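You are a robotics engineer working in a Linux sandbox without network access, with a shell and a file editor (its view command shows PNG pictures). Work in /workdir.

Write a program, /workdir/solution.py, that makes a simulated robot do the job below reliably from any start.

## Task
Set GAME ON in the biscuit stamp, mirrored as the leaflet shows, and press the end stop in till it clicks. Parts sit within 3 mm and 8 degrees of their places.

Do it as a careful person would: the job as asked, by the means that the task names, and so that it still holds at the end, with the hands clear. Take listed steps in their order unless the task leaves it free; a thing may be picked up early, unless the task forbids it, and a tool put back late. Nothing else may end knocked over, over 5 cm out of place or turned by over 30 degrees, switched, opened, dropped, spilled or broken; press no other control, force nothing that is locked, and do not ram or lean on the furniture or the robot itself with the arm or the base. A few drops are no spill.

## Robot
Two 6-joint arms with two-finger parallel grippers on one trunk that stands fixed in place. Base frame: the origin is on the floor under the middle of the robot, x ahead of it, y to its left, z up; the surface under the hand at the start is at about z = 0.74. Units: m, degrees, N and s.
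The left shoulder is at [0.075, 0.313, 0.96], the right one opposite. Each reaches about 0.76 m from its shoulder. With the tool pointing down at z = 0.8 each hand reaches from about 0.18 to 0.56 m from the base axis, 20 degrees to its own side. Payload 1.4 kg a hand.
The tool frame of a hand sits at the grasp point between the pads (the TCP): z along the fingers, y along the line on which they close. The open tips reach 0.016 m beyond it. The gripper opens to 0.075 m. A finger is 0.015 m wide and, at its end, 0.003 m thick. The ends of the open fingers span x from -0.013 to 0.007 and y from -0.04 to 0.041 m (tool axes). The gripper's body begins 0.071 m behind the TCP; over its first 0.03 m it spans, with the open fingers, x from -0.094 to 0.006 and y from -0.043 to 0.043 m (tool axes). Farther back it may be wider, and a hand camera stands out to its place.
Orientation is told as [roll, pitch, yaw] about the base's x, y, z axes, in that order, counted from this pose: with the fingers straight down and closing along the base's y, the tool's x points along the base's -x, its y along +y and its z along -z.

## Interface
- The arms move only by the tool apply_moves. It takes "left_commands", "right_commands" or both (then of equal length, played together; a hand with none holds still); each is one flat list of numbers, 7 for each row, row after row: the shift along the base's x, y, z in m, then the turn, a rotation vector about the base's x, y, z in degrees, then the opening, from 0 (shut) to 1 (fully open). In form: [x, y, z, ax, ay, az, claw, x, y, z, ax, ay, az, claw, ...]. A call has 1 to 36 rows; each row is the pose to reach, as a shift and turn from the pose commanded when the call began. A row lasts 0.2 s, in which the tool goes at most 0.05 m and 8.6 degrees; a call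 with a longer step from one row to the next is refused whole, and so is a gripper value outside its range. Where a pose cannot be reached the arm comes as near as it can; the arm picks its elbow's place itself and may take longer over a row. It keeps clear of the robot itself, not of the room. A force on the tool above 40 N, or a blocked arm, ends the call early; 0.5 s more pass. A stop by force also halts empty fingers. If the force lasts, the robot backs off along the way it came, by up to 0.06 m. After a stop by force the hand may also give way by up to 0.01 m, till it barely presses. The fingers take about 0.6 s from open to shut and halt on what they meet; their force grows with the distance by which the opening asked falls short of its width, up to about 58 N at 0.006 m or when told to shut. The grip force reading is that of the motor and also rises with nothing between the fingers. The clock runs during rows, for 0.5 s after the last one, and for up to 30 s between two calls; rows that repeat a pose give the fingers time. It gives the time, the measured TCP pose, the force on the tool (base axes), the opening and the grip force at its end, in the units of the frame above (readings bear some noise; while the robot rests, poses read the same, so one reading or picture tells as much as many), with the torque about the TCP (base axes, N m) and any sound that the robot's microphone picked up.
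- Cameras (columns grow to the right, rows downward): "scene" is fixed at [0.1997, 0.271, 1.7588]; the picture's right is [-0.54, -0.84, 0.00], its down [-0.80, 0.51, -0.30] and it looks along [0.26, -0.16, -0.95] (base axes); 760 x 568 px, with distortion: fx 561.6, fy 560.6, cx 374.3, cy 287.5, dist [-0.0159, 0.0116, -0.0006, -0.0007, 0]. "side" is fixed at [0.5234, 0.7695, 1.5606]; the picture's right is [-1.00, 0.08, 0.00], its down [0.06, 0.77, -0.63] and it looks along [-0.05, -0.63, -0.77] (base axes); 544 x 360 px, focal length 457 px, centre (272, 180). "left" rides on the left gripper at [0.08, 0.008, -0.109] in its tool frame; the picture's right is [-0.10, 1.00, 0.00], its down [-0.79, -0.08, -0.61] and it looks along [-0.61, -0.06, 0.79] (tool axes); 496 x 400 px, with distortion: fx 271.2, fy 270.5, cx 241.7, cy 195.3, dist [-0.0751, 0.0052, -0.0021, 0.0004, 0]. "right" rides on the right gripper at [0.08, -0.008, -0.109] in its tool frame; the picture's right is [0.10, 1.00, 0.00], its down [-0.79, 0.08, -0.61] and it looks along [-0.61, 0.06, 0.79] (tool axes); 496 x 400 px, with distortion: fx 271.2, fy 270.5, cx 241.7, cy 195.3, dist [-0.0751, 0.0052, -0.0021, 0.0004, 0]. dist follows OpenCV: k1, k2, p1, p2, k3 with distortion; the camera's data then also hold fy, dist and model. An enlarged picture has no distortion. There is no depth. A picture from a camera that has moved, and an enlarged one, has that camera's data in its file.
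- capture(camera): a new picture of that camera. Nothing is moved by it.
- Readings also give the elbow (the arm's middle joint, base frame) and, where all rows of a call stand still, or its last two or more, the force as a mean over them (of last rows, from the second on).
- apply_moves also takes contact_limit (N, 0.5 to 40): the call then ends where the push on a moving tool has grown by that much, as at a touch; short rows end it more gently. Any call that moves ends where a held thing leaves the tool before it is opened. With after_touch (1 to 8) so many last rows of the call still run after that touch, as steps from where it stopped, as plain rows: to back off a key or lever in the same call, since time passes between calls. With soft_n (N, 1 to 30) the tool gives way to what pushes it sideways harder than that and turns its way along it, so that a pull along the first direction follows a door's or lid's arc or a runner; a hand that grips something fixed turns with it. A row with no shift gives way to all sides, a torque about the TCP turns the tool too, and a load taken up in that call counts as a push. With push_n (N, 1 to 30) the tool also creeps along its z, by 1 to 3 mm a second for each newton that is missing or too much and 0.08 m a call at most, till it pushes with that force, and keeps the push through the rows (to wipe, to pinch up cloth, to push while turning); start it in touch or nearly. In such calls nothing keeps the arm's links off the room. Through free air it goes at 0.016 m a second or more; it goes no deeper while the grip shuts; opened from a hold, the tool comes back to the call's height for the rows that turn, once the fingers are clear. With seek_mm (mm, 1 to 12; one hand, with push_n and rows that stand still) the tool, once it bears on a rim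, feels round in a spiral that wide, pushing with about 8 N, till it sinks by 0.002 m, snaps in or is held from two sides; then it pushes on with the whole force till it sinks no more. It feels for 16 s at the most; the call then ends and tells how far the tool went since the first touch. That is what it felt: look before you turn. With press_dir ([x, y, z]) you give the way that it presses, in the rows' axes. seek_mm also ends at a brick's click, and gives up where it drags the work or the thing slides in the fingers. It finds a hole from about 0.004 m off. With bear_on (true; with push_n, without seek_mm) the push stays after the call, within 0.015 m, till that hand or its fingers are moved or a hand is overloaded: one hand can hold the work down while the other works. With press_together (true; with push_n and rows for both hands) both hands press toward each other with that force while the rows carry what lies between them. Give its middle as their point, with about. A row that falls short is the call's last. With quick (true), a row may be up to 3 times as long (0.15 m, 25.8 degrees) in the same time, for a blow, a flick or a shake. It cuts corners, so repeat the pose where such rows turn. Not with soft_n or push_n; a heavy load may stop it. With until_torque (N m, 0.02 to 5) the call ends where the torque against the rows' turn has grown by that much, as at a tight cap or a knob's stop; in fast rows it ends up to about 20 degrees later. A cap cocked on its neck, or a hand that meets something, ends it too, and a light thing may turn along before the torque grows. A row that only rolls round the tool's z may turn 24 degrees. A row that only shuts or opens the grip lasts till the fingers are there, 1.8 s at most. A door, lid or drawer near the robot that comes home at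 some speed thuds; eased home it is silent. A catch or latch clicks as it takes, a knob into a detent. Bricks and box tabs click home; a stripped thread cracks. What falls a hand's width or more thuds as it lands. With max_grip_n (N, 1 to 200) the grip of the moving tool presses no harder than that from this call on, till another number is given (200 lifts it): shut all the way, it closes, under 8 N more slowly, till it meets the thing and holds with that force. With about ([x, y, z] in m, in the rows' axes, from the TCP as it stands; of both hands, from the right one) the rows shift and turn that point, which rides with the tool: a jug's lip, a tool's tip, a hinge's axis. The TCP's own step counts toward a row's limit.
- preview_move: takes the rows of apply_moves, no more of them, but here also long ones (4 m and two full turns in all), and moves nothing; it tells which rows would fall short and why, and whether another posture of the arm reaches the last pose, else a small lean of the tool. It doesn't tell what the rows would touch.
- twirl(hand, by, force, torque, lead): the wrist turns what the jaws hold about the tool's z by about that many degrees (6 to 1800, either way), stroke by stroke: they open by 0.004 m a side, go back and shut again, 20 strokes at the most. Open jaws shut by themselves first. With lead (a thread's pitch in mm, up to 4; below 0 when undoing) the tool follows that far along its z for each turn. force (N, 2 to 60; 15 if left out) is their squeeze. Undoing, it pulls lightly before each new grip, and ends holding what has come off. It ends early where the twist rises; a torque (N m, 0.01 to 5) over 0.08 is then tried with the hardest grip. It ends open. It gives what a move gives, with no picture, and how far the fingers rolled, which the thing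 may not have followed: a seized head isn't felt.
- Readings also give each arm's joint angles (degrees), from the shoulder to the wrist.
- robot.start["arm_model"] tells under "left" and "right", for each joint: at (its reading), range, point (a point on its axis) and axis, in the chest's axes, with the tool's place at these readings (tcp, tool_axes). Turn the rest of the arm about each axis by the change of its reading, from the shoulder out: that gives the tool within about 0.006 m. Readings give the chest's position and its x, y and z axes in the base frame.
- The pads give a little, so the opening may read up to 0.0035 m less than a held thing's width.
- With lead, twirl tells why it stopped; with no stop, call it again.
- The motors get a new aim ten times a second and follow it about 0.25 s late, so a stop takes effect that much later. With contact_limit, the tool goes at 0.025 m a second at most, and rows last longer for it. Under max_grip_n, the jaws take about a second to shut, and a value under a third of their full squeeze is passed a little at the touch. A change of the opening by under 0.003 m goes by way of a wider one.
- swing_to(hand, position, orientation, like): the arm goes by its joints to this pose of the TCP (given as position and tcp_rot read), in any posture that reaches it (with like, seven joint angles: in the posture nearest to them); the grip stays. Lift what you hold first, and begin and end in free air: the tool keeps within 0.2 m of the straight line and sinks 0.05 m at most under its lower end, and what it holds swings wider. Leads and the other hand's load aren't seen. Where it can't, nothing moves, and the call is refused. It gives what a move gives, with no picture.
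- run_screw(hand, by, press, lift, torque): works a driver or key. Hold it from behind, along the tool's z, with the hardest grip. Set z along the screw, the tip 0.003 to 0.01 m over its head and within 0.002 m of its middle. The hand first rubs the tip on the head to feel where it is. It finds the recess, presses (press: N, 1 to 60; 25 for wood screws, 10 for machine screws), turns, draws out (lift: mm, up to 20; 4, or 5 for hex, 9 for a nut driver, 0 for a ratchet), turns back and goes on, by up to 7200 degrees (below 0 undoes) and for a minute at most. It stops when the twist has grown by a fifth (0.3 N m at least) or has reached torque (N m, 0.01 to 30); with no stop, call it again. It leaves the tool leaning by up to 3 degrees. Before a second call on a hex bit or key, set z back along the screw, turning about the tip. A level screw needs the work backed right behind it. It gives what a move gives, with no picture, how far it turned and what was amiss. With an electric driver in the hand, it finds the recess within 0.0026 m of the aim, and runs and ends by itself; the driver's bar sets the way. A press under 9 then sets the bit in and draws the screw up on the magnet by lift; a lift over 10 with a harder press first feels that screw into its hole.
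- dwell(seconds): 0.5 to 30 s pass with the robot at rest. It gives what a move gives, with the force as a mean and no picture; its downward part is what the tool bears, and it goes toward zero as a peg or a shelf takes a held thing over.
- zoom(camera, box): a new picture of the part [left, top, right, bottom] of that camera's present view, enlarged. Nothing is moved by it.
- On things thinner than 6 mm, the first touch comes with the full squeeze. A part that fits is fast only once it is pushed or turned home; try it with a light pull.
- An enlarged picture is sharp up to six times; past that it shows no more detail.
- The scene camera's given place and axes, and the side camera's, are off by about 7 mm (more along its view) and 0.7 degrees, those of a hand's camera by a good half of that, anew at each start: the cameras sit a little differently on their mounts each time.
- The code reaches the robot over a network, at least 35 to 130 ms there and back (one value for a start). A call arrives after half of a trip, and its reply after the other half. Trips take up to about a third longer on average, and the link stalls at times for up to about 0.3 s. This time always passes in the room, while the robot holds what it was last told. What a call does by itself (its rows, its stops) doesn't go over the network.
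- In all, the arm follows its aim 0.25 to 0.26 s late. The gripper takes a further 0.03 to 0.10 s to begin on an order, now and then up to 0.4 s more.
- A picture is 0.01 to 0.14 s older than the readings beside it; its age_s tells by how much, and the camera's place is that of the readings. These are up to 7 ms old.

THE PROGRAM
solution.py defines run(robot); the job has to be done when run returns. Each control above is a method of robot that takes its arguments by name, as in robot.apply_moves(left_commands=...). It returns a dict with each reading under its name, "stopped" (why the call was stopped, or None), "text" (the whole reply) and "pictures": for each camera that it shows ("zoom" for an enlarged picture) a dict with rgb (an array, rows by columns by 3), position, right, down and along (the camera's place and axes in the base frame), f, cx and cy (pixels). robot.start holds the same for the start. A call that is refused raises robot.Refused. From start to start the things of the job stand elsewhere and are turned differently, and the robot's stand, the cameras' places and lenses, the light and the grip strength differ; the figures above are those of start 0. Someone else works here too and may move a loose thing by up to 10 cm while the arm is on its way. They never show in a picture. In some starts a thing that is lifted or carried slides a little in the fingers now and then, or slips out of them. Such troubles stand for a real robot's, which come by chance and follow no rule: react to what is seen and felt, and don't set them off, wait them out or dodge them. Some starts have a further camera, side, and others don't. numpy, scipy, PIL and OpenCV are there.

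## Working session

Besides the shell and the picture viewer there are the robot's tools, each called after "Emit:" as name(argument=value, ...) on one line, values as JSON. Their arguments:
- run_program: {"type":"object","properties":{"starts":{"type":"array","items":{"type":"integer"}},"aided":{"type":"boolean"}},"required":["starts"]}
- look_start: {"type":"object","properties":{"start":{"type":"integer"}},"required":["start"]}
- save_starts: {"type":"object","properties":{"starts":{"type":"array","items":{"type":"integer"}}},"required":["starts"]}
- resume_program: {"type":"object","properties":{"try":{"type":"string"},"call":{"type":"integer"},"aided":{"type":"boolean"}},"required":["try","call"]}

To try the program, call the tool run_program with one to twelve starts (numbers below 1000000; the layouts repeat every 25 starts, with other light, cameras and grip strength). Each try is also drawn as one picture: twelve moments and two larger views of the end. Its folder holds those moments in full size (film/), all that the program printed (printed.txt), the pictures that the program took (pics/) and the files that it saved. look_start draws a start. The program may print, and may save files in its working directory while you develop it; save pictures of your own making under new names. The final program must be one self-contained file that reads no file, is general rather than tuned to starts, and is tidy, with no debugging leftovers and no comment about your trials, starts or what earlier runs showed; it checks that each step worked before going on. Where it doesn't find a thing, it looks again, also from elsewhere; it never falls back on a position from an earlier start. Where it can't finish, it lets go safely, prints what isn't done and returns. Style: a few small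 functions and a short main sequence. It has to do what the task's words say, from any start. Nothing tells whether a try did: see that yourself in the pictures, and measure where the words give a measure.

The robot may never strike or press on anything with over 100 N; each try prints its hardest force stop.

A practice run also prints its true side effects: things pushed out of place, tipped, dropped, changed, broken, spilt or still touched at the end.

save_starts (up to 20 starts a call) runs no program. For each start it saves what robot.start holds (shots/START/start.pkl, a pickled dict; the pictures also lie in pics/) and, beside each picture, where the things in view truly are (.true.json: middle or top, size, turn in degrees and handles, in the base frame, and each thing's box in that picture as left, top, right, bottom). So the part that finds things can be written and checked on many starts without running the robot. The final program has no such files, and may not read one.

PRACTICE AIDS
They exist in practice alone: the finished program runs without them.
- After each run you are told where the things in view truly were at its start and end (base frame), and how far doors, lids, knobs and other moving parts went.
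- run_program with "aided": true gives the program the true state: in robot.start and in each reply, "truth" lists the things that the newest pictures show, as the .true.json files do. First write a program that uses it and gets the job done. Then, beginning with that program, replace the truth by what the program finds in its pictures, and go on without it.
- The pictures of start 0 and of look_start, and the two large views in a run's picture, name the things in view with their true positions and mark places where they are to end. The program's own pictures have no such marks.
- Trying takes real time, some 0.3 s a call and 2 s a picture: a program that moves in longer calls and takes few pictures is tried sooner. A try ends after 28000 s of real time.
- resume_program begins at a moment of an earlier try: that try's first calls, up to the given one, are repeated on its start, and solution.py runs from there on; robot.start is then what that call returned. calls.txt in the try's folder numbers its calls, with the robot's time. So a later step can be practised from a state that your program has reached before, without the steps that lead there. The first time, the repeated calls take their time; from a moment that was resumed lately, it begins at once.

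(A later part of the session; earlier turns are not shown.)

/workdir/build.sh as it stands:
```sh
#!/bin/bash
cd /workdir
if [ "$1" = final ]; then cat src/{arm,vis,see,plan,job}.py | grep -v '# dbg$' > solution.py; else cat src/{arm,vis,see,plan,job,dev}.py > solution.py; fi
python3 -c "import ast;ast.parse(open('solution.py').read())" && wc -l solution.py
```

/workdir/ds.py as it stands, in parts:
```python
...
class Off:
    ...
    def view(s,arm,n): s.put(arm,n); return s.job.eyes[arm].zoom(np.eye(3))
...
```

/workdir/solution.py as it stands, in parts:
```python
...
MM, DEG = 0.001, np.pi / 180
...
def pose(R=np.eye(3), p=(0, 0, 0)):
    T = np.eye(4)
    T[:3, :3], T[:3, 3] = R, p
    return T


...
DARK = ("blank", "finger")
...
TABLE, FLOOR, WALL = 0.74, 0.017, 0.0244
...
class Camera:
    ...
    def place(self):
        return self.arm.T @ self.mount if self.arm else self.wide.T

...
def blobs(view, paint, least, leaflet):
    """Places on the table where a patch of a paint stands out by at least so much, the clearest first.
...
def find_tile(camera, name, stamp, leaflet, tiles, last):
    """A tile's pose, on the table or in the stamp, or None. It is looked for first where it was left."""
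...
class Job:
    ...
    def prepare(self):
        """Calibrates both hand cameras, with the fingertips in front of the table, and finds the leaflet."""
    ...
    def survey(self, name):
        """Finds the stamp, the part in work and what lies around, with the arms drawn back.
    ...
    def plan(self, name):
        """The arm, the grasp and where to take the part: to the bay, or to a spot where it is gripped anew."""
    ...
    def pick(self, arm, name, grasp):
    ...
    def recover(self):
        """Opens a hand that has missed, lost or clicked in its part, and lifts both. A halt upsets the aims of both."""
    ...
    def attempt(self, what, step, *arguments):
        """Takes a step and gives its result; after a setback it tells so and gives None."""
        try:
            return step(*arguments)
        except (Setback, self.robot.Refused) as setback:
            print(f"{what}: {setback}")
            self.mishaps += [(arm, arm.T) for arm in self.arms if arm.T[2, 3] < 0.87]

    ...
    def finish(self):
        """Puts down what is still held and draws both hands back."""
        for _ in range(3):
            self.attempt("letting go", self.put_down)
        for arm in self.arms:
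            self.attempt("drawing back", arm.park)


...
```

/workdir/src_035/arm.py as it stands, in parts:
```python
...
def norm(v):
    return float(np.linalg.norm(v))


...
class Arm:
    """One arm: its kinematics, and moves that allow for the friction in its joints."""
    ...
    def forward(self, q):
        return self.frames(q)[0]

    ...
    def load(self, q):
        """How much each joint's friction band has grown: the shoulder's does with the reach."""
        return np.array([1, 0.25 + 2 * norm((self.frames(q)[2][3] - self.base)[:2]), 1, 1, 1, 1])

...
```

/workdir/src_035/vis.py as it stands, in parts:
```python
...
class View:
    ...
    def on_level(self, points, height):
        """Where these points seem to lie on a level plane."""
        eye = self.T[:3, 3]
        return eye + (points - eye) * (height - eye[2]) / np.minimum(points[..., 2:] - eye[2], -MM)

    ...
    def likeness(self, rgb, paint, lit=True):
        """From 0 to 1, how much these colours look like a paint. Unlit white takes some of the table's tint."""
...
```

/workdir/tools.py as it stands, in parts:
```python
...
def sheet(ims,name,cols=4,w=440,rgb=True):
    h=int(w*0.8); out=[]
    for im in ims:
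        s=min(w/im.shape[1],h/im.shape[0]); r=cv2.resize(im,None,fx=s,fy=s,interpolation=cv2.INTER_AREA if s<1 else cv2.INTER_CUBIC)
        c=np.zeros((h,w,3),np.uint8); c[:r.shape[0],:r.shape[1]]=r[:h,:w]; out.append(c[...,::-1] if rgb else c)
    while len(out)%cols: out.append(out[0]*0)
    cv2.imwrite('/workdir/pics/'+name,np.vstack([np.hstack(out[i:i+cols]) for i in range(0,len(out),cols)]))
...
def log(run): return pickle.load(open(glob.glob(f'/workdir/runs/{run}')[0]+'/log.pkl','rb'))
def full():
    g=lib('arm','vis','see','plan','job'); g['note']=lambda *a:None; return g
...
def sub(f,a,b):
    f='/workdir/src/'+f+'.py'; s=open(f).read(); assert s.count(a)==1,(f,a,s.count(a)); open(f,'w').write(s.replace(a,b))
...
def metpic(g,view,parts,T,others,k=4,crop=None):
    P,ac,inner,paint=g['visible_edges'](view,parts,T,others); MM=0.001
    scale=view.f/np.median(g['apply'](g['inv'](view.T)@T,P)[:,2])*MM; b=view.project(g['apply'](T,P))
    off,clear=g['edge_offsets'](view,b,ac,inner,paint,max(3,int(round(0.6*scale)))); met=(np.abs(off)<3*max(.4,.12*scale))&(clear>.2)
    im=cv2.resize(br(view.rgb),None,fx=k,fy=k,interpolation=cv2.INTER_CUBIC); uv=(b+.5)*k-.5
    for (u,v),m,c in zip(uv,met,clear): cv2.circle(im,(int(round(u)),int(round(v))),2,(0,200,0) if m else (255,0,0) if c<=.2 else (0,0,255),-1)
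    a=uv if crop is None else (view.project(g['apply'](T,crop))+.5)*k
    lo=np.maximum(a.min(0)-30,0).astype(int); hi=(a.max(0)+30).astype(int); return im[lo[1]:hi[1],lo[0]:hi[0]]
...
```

View /workdir/pics/a.png

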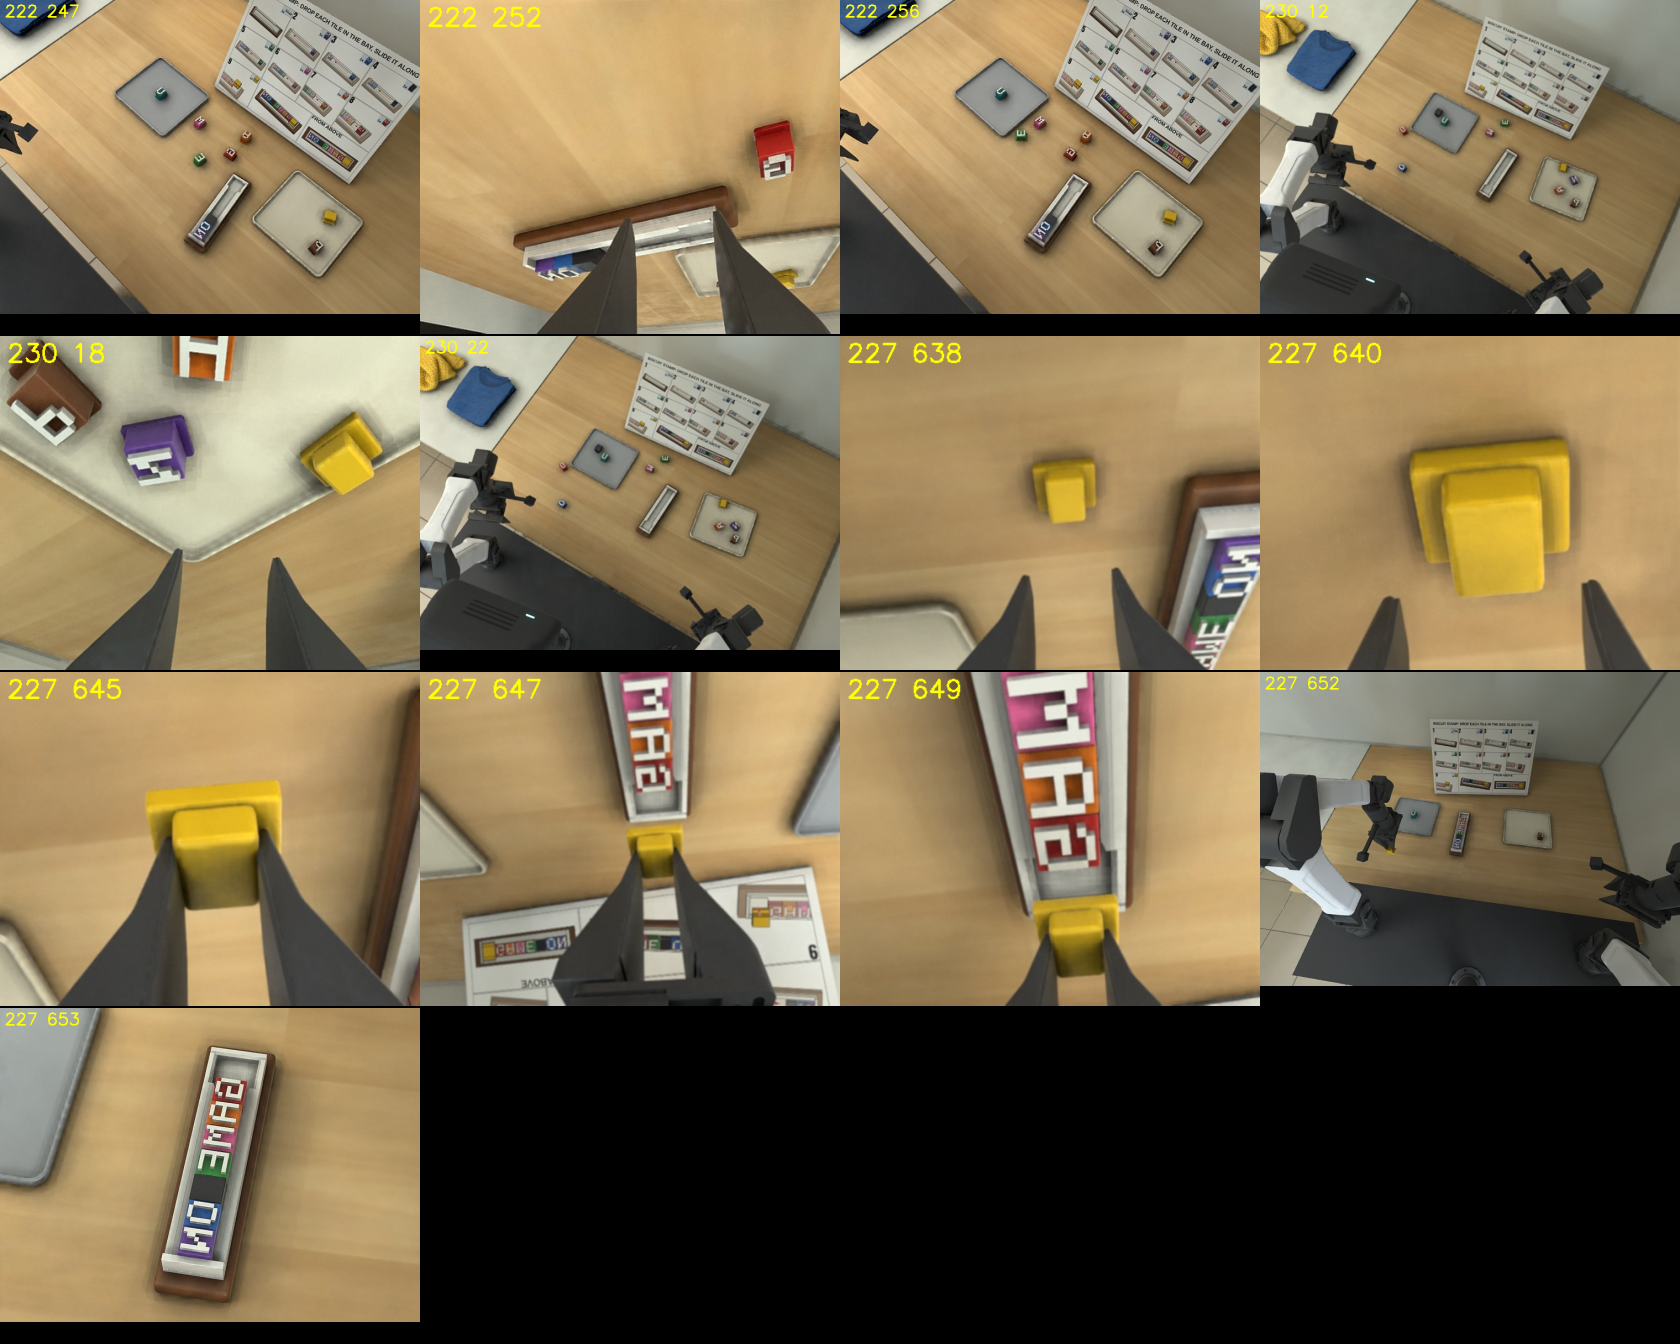

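```bash
cd /workdir && cat > hs.py <<'E'
from tools import *
g=full(); Arm=g['Arm']
for d in sorted(glob.glob('runs/03[46]_start*')):
    fs=sorted((x for x in glob.glob(d+'/pics/*_scene.png') if '/000_' not in x),key=lambda x:int(os.path.basename(x).split('_')[0]))
    f=fs[7]; p=json.load(open(f[:-4]+'.json')); p['rgb']=cv2.imread(f)[...,::-1].copy()
    v=g['View'](p); leaf=g['find_leaflet'](v); B=g['blobs'](v,'blank',0.015,leaf)[:6]
    s=''
    for side in (1,-1):
        a=Arm.__new__(Arm); a.side=side; a.base=np.array([0.06,0.3*side,0])
        T=a.forward(a.REST*[side,1,1,1,1,side])
        for pt in ((0.08,0.008*side,-0.109),):
            q=v.on_level(g['apply'](T,pt),0.754); dd=np.linalg.norm((B-q)[:,:2],axis=1)
            s+=' %s rank %d d %.0f |'%((q[:2]*1000).round().astype(int),dd.argmin(),dd.min()*1000)
    print(d[-3:],s)
E
python3 hs.py
```

```text
211  [  49 -152] rank 2 d 335 | [  49 -921] rank 3 d 770 |
212  [271 285] rank 5 d 26 | [ 271 -385] rank 3 d 26 |
213  [290 462] rank 3 d 21 | [ 290 -226] rank 0 d 18 |
214  [137 383] rank 0 d 451 | [ 137 -293] rank 5 d 296 |
215  [106 310] rank 1 d 352 | [ 106 -364] rank 2 d 447 |
216  [ 97 347] rank 5 d 438 | [  97 -328] rank 2 d 373 |
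217  [219 206] rank 0 d 32 | [ 219 -482] rank 2 d 41 |
218  [362 407] rank 1 d 6 | [ 362 -386] rank 3 d 27 |
219  [181 320] rank 5 d 324 | [ 181 -378] rank 2 d 366 |
220  [258 196] rank 0 d 15 | [ 258 -484] rank 5 d 21 |
221  [277 303] rank 0 d 17 | [ 277 -322] rank 3 d 14 |
228  [107 419] rank 1 d 440 | [ 107 -269] rank 2 d 373 |
222  [259 452] rank 1 d 20 | [ 259 -267] rank 2 d 278 |
223  [137 304] rank 1 d 300 | [ 137 -370] rank 5 d 377 |
224  [109 358] rank 0 d 418 | [ 109 -312] rank 3 d 432 |
225  [ 50 310] rank 5 d 573 | [  50 -380] rank 2 d 510 |
226  [240 295] rank 2 d 1 | [ 240 -374] rank 3 d 78 |
227  [371 394] rank 2 d 18 | [ 371 -406] rank 3 d 16 |
229  [240 276] rank 0 d 205 | [ 240 -410] rank 4 d 235 |
230  [276 349] rank 0 d 6 | [ 276 -271] rank 1 d 3 |
233  [245 305] rank 0 d 32 | [ 245 -369] rank 3 d 113 |
238  [121 403] rank 3 d 561 | [ 121 -277] rank 3 d 269 |
242  [264 264] rank 3 d 6 | [ 264 -424] rank 4 d 40 |
245  [118 441] rank 0 d 530 | [ 118 -249] rank 5 d 351 |
```

```bash
cd /workdir && python3 - <<'E'
from tools import sub
sub('see','''def find_tile(camera, name, stamp, leaflet, tiles, last):
    """A tile's pose, on the table or in the stamp, or None. It is looked for first where it was left."""
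''','''def find_tile(camera, name, stamp, places, tiles, last):
    """A tile's pose, on the table or in the stamp, or None. It is looked for where it was left, then at the places."""
''')
sub('see','''    places = blobs(camera.wide, name, 0.015, leaflet)[:6]
''','')
sub('job','''    def sightings(self, name):
''','''    def likely_places(self, camera, name):
        """Where a camera shows a part's paint, save for the hands' own cameras, which look much like the blank."""
        decoys = [camera.wide.on_level(eye.place()[:3, 3], TABLE + 0.014)
                  for eye in self.eyes.values() if eye is not camera and name in DARK]
        return [place for place in blobs(camera.wide, name, 0.015, self.leaflet)
                if all(norm(place[:2] - decoy[:2]) > 0.033 for decoy in decoys)][:6]

    def sightings(self, name):
''')
sub('job','''                tile = pose() if self.holder else find_tile(camera, name, stamp, self.leaflet, self.tiles, last)
''','''                places = self.likely_places(camera, name)
                tile = pose() if self.holder else find_tile(camera, name, stamp, places, self.tiles, last)
''')
E
./build.sh final && python3 tidy.py | head -1; grep -n -E 'dbg|note\(|truth|pickle' solution.py
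cat > hs2.py <<'E'
from tools import *
g=full()
def pic(n):
    f=glob.glob(f'runs/036_start226/pics/{n:03d}_*.png')[0]; p=json.load(open(f[:-4]+'.json')); p['rgb']=cv2.imread(f)[...,::-1].copy(); return p
class R:
    start={'pictures':{'scene':pic(174)}}
    q=[]
    def zoom(s,**k): return {'pictures':{'zoom':pic(s.q.pop(0))}}
g['note']=lambda *a: print([x if not isinstance(x,np.ndarray) else (x[:3,3]*1000).round() for x in a])
r=R(); cam=g['Camera'](r,'scene'); leaf=g['find_leaflet'](cam.wide); tiles={'N':-0.074,'O':-0.054}
r.q=[175,175]; st=g['find_stamp'](cam,g['pose'](g['turn'](np.pi*g['Z']),(0.408,0.09,0.74)),tiles)
B=g['blobs'](cam.wide,'blank',0.015,leaf)[:7]; print(B)
r.q=[176]; print(g['find_tile'](cam,'blank',st,[b for b in B if b[0]>0.55 and b[1]>0.2][:1],tiles,None))
E
python3 hs2.py
```

```text
1437 solution.py
False 120 0
['stamp', 'scene', [np.float64(0.7620180884159812)], [np.float32(-0.0058857203)]]
[[ 0.6   0.3   0.74]
 [ 0.24  0.29  0.74]
 [ 0.24 -0.45  0.74]
 [ 0.28  0.52  0.74]
 [ 0.37  0.07  0.74]
 [ 0.3   0.09  0.74]
 [ 0.4   0.07  0.74]]
['tile', 'scene', 'blank', np.float64(0.9068812885047275), array([606., 305., 740.])]
['fallen', 'scene', 'blank', np.float64(0.7120773990819326), array([595., 310., 750.])]
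[[-0.64 -0.77 -0.    0.61]
 [ 0.77 -0.64  0.    0.3 ]
 [-0.   -0.    1.    0.74]
 [ 0.    0.    0.    1.  ]]
```

```bash
cd /workdir && cat >> hs2.py <<'E'
r.q=[176]; T0=g['pose'](p=B[0]); view=cam.zoom(g['apply'](T0,g['CUBE']*0.03))
sc,T=g['match_tile'](view,'blank',T0,g['FIXED_DOUBT']*(1,1,.2,1,1,1),[])
print(sc, g['search'](view,g['SHAPES']['blank'],T,0.003,np.zeros(1),0.0006)[0], g['fit'](view,g['SHAPES']['blank'],T,g['FIXED_DOUBT']*(1,1,.2,1,1,1))[0], view.light, view.cast)
m=view.likeness(view.rgb,'blank')
sheet([metpic(g,view,g['SHAPES']['blank'],T,[]),np.dstack([m*255]*3).astype(np.uint8)],'a.png',2,600)
E
python3 hs2.py | tail -1; python3 - <<'E'
from tools import *
out=[]
for d in sorted(glob.glob('runs/0[12][0-9]_start*')):
    if not os.path.exists(d+'/log.pkl') or int(d[5:8])<17: continue
    L=pickle.load(open(d+'/log.pkl','rb')); s=[]
    for e in L:
        if e[0]=='note' and e[1][0]=='tile' and e[1][2]=='blank': s.append(round(float(e[1][3]),2))
        if e[0]=='note' and e[1][0]=='survey' and e[1][1]=='blank': break
    if s: out.append((max(s),d[5:],s))
for o in sorted(out)[:14]: print(o)
print(len(out))
E
```

```text
0.9068812885047275 0.6212402582168579 0.26584343179939485 94.2018 [0.09 0.06]
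(0.98, '019_start14', [0.98, 0.52, 0.4, 0.4, 0.83, 0.4])
(1.03, '025_start38', [1.03, 0.4, 0.4, 0.4, 0.4, 0.4])
(1.04, '017_start83', [1.04, 0.4, 0.4, 0.51, 0.4])
(1.1, '019_start19', [1.1, 0.51, 0.4, 0.42, 0.4, 0.4])
(1.13, '018_start101', [1.13, 0.84, 0.4, 0.4, 0.4])
(1.14, '018_start103', [1.14, 0.4, 0.43, 0.4, 0.4])
(1.16, '017_start79', [1.16, 0.4, 0.45, 0.4, 0.88])
(1.17, '017_start76', [0.69, 0.86, 1.17, 0.91, 0.4])
(1.17, '027_start151', [1.17, 0.4, 0.4, 0.4, 0.4, 0.59])
(1.2, '018_start102', [1.2, 1.09, 0.41, 0.45, 0.4])
(1.2, '029_start203', [1.2, 0.53, 0.4, 0.43, 0.4, 0.4])
(1.24, '026_start133', [1.24, 0.68, 0.55, 0.53, 0.8, 0.41])
(1.25, '026_start127', [1.25, 0.4, 0.4, 0.4, 0.4, 0.4])
(1.26, '018_start108', [0.78, 0.65, 0.52, 1.26, 0.59])
72
```

View /workdir/pics/a.png

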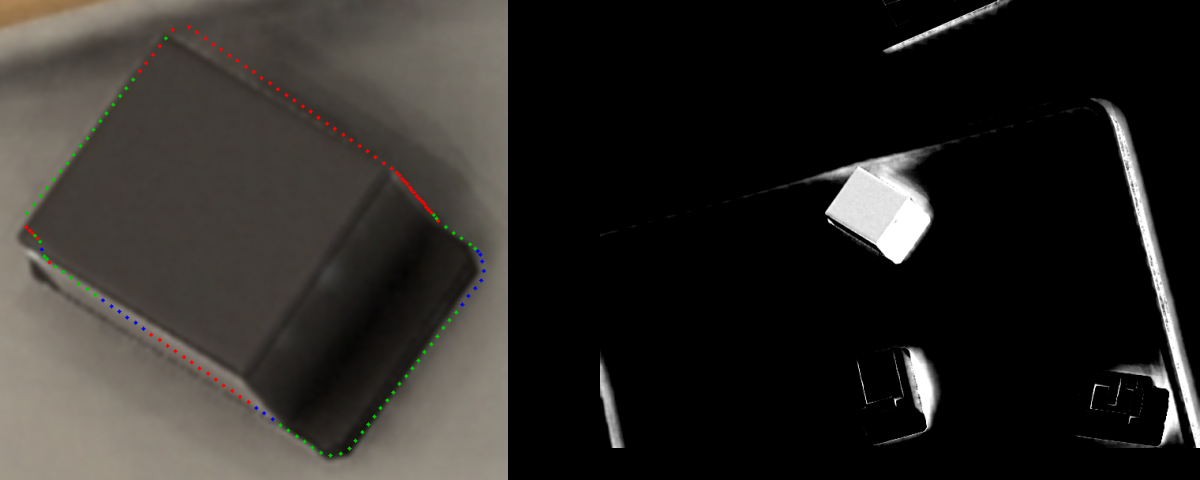

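```bash
cd /workdir && cp solution.py solution_final_037.py && cp -r src src_037 && cat >> solution.py <<'E'


def run(robot):
    job = Job(robot)
    job.prepare()
    plain = job.likely_places
    job.likely_places = lambda camera, name: plain(camera, name) if camera.arm else []
    true = [t for t in robot.start["truth"] if t["name"] == "blank tile"]
    print("true", [(t["centre"], t["yaw"]) for t in true][:1])
    def step():
        job.recover()
        job.tile = None
        job.survey("blank")
        print("found", job.tile[:3, 3].round(3), round(np.arctan2(job.tile[1, 0], job.tile[0, 0]) / DEG), job.tile[2, 2].round(2))
        job.vain += 1
        arm, grasp, target = job.plan("blank")
        job.pick(arm, "blank", grasp)
        return True
    print("picked", any(job.attempt("blank", step) for _ in range(5)))
    job.finish()
E
```

```text
(no output)
```

Emit:
run_program(starts=[226,229,233,227,223], aided=true)

```text
start 226: the program ran to its end; ended at 108 s after 47 calls; force stops 0; side effects: none; picture: runs/037_start226/film.png
truly, at the start (base frame, m): biscuit stamp middle [0.408, 0.091, 0.756], turned -180.0 degrees; purple letter tile middle [0.547, -0.309, 0.75], turned 43.0 degrees; blue letter tile middle [0.451, 0.232, 0.75], turned 161.0 degrees; blank tile middle [0.617, 0.29, 0.753], turned 133.0 degrees; green letter tile middle [0.544, -0.056, 0.75], turned -107.0 degrees; pink letter tile middle [0.353, 0.157, 0.75], turned 152.0 degrees; orange letter tile middle [0.415, -0.181, 0.75], turned -68.0 degrees; red letter tile middle [0.528, 0.226, 0.754], turned 156.0 degrees; end stop middle [0.671, -0.304, 0.749], turned -84.0 degrees; brown letter tile middle [0.519, -0.22, 0.754], turned -98.0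 degrees; cream tile tray middle [0.555, -0.17, 0.745], turned -90.0 degrees; teal letter tile middle [0.555, 0.3, 0.754], turned -90.0 degrees; grey tile tray middle [0.555, 0.3, 0.745], turned -90.0 degrees
truly, at the end (base frame, m): biscuit stamp middle [0.408, 0.091, 0.756], turned -180.0 degrees; purple letter tile middle [0.547, -0.309, 0.75], turned 43.0 degrees; blue letter tile middle [0.451, 0.232, 0.75], turned 161.0 degrees; blank tile middle [0.356, 0.007, 0.749], turned -1.0 degrees; green letter tile middle [0.544, -0.056, 0.75], turned -107.0 degrees; pink letter tile middle [0.353, 0.157, 0.75], turned 152.0 degrees; orange letter tile middle [0.415, -0.181, 0.75], turned -68.0 degrees; red letter tile middle [0.528, 0.226, 0.754], turned 156.0 degrees; end stop middle [0.671, -0.304, 0.749], turned -84.0 degrees; brown letter tile middle [0.519, -0.22, 0.754], turned -98.0 degrees; teal letter tile middle [0.555, 0.3, 0.754], turned -90.0 degrees; grey tile tray middle [0.555, 0.3, 0.745], turned -90.0 degrees; cream tile tray middle [0.555, -0.17, 0.745], turned -90.0 degrees
true [([0.617, 0.29, 0.753], 133.0)]
found [0.619 0.291 0.74 ] 134 1.0
picked True

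start 229: the program ran to its end; ended at 90 s after 40 calls; force stops 0; side effects: none; picture: runs/037_start229/film.png
truly, at the start (base frame, m): biscuit stamp middle [0.46, -0.051, 0.756], turned -93.0 degrees; purple letter tile middle [0.543, -0.128, 0.75], turned -87.0 degrees; blue letter tile middle [0.377, -0.109, 0.75], turned 97.0 degrees; blank tile middle [0.456, 0.24, 0.753], turned -30.0 degrees; green letter tile middle [0.593, -0.107, 0.75], turned -106.0 degrees; pink letter tile middle [0.45, 0.084, 0.75], turned 173.0 degrees; orange letter tile middle [0.369, 0.005, 0.75], turned 9.0 degrees; red letter tile middle [0.371, 0.196, 0.75], turned 52.0 degrees; end stop middle [0.463, -0.248, 0.753], turned -64.0 degrees; brown letter tile middle [0.469, -0.32, 0.754], turned -98.0 degrees; cream tile tray middle [0.505, -0.27, 0.745], turned -90.0 degrees; teal letter tile middle [0.511, 0.212, 0.754], turned -91.0 degrees; grey tile tray middle [0.511, 0.212, 0.745], turned -91.0 degrees; folded blue t-shirt middle [0.492, 0.721, 0.771], turned -89.0 degrees; folded navy t-shirt middle [0.495, 0.725, 0.75], turned -91.0 degrees
truly, at the end (base frame, m): biscuit stamp middle [0.46, -0.051, 0.756], turned -93.0 degrees; purple letter tile middle [0.543, -0.128, 0.75], turned -87.0 degrees; blue letter tile middle [0.377, -0.109, 0.75], turned 97.0 degrees; blank tile middle [0.304, -0.024, 0.749], turned -138.0 degrees; green letter tile middle [0.593, -0.107, 0.75], turned -106.0 degrees; pink letter tile middle [0.45, 0.084, 0.75], turned 173.0 degrees; orange letter tile middle [0.369, 0.005, 0.75], turned 9.0 degrees; red letter tile middle [0.371, 0.196, 0.75], turned 52.0 degrees; end stop middle [0.463, -0.248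, 0.753], turned -64.0 degrees; brown letter tile middle [0.469, -0.32, 0.754], turned -98.0 degrees; cream tile tray middle [0.505, -0.27, 0.745], turned -90.0 degrees; teal letter tile middle [0.511, 0.212, 0.754], turned -91.0 degrees; grey tile tray middle [0.511, 0.212, 0.745], turned -91.0 degrees
true [([0.456, 0.24, 0.753], -30.0)]
found [0.45  0.234 0.74 ] 149 1.0
picked True

start 233: the program ran to its end; ended at 105 s after 45 calls; force stops 0; side effects: none; picture: runs/037_start233/film.png
truly, at the start (base frame, m): biscuit stamp middle [0.362, 0.077, 0.756], turned -24.0 degrees; purple letter tile middle [0.408, -0.022, 0.75], turned -14.0 degrees; blue letter tile middle [0.554, 0.438, 0.75], turned -170.0 degrees; blank tile middle [0.596, 0.303, 0.753], turned 165.0 degrees; green letter tile middle [0.524, -0.302, 0.75], turned -176.0 degrees; pink letter tile middle [0.378, 0.405, 0.75], turned 6.0 degrees; orange letter tile middle [0.58, 0.008, 0.75], turned 36.0 degrees; red letter tile middle [0.454, 0.438, 0.75], turned 141.0 degrees; end stop middle [0.536, 0.115, 0.749], turned 167.0 degrees; brown letter tile middle [0.469, -0.22, 0.754], turned -98.0 degrees; teal letter tile middle [0.529, 0.296, 0.754], turned -95.0 degrees; cream tile tray middle [0.505, -0.17, 0.745], turned -90.0 degrees; grey tile tray middle [0.529, 0.296, 0.745], turned -95.0 degrees; stamp leaflet middle [0.762, 0.099, 0.873], turned -97.0 degrees
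truly, at the end (base frame, m): biscuit stamp middle [0.362, 0.077, 0.756], turned -24.0 degrees; purple letter tile middle [0.408, -0.022, 0.75], turned -14.0 degrees; blue letter tile middle [0.554, 0.438, 0.75], turned -170.0 degrees; blank tile middle [0.351, -0.015, 0.749], turned 82.0 degrees; green letter tile middle [0.524, -0.302, 0.75], turned -176.0 degrees; pink letter tile middle [0.378, 0.405, 0.75], turned 6.0 degrees; orange letter tile middle [0.58, 0.008, 0.75], turned 36.0 degrees; red letter tile middle [0.454, 0.438, 0.75], turned 141.0 degrees; end stop middle [0.536, 0.115, 0.749], turned 167.0 degrees; brown letter tile middle [0.469, -0.22, 0.754], turned -98.0 degrees; teal letter tile middle [0.529, 0.296, 0.754], turned -95.0 degrees; grey tile tray middle [0.529, 0.296, 0.745], turned -95.0 degrees; cream tile tray middle [0.505, -0.17, 0.745], turned -90.0 degrees
true [([0.596, 0.303, 0.753], 165.0)]
found [0.582 0.306 0.741] 169 1.0
picked True

start 227: the program ran to its end; ended at 91 s after 41 calls; force stops 0; side effects: none; picture: runs/037_start227/film.png
truly, at the start (base frame, m): biscuit stamp middle [0.446, 0.098, 0.756], turned -2.0 degrees; purple letter tile middle [0.455, -0.037, 0.75], turned -157.0 degrees; blue letter tile middle [0.539, -0.022, 0.75], turned 27.0 degrees; blank tile middle [0.571, 0.175, 0.749], turned -38.0 degrees; green letter tile middle [0.473, 0.019, 0.75], turned -138.0 degrees; pink letter tile middle [0.621, 0.362, 0.75], turned -157.0 degrees; orange letter tile middle [0.404, -0.099, 0.75], turned 90.0 degrees; red letter tile middle [0.351, 0.295, 0.75], turned 0.0 degrees; end stop middle [0.44, -0.149, 0.753], turned 9.0 degrees; brown letter tile middle [0.469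, -0.22, 0.754], turned -98.0 degrees; cream tile tray middle [0.505, -0.17, 0.745], turned -90.0 degrees; teal letter tile middle [0.5, 0.306, 0.754], turned -93.0 degrees; grey tile tray middle [0.5, 0.306, 0.745], turned -93.0 degrees
truly, at the end (base frame, m): biscuit stamp middle [0.446, 0.098, 0.756], turned -2.0 degrees; purple letter tile middle [0.455, -0.037, 0.75], turned -157.0 degrees; blue letter tile middle [0.539, -0.022, 0.75], turned 27.0 degrees; blank tile middle [0.353, 0.011, 0.749], turned -119.0 degrees; green letter tile middle [0.473, 0.019, 0.75], turned -138.0 degrees; pink letter tile middle [0.621, 0.362, 0.75], turned -157.0 degrees; orange letter tile middle [0.404, -0.099, 0.75], turned 90.0 degrees; red letter tile middle [0.351, 0.295, 0.75], turned 0.0 degrees; end stop middle [0.44, -0.149, 0.753], turned 9.0 degrees; brown letter tile middle [0.469, -0.22, 0.754], turned -98.0 degrees; teal letter tile middle [0.5, 0.306, 0.754], turned -93.0 degrees; grey tile tray middle [0.5, 0.306, 0.745], turned -93.0 degrees; cream tile tray middle [0.505, -0.17, 0.745], turned -90.0 degrees
true [([0.571, 0.175, 0.749], -38.0)]
found [0.573 0.166 0.74 ] 140 1.0
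picked True

start 223: the program ran to its end; ended at 132 s after 55 calls; force stops 0; side effects: none; picture: runs/037_start223/film.png
truly, at the start (base frame, m): biscuit stamp middle [0.412, 0.106, 0.756], turned 0.0 degrees; purple letter tile middle [0.551, 0.114, 0.75], turned 100.0 degrees; blue letter tile middle [0.554, 0.193, 0.75], turned -65.0 degrees; blank tile middle [0.501, 0.485, 0.749], turned -130.0 degrees; green letter tile middle [0.388, 0.025, 0.75], turned 67.0 degrees; pink letter tile middle [0.67, 0.439, 0.75], turned 1.0 degrees; orange letter tile middle [0.448, -0.059, 0.754], turned -32.0 degrees; red letter tile middle [0.444, 0.188, 0.75], turned 15.0 degrees; end stop middle [0.452, -0.234, 0.749], turned -22.0 degrees; brown letter tile middle [0.466, -0.171, 0.754], turned -102.0 degrees; teal letter tile middle [0.487, 0.346, 0.754], turned -91.0 degrees; grey tile tray middle [0.487, 0.346, 0.745], turned -91.0 degrees; cream tile tray middle [0.506, -0.124, 0.745], turned -94.0 degrees; folded blue t-shirt middle [0.492, 0.871, 0.771], turned -89.0 degrees; folded navy t-shirt middle [0.495, 0.875, 0.75], turned -91.0 degrees
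truly, at the end (base frame, m): biscuit stamp middle [0.412, 0.106, 0.756], turned 0.0 degrees; purple letter tile middle [0.551, 0.114, 0.75], turned 100.0 degrees; blue letter tile middle [0.554, 0.193, 0.75], turned -65.0 degrees; blank tile middle [0.308, 0.017, 0.749], turned 61.0 degrees; green letter tile middle [0.388, 0.025, 0.75], turned 67.0 degrees; pink letter tile middle [0.67, 0.439, 0.75], turned 1.0 degrees; orange letter tile middle [0.448, -0.059, 0.754], turned -32.0 degrees; red letter tile middle [0.444, 0.188, 0.75], turned 15.0 degrees; end stop middle [0.452, -0.234, 0.749], turned -22.0 degrees; teal letter tile middle [0.487, 0.346, 0.754], turned -91.0 degrees; grey tile tray middle [0.487, 0.346, 0.745], turned -91.0 degrees; brown letter tile middle [0.466, -0.171, 0.754], turned -102.0 degrees; cream tile tray middle [0.506, -0.124, 0.745], turned -94.0 degrees
true [([0.501, 0.485, 0.749], -130.0)]
found [0.516 0.487 0.74 ] 48 1.0
blank: it is not where it was seen
found [0.586 0.519 0.74 ] 40 1.0
picked True
```

```bash
cd /workdir && cp solution_final_037.py solution.py
```

```text
(no output)
```

```bash
cd /workdir && ./build.sh final && cmp solution.py solution_final_037.py && python3 tidy.py | head -1; grep -n -E 'dbg|note\(|truth|pickle|open\(' solution.py; tail -12 solution.py
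```

```text
1437 solution.py
False 120 0
            self.attempt("drawing back", arm.park)


def run(robot):
    job = Job(robot)
    if job.attempt("start", job.prepare):
        for name in ORDER:
            if not job.set_part(name):
                break
    job.finish()
    missing = ORDER[len(job.done):]
    print("Not done: " + ", ".join(missing) if missing else "GAME ON is set and the end stop has clicked in.")
```

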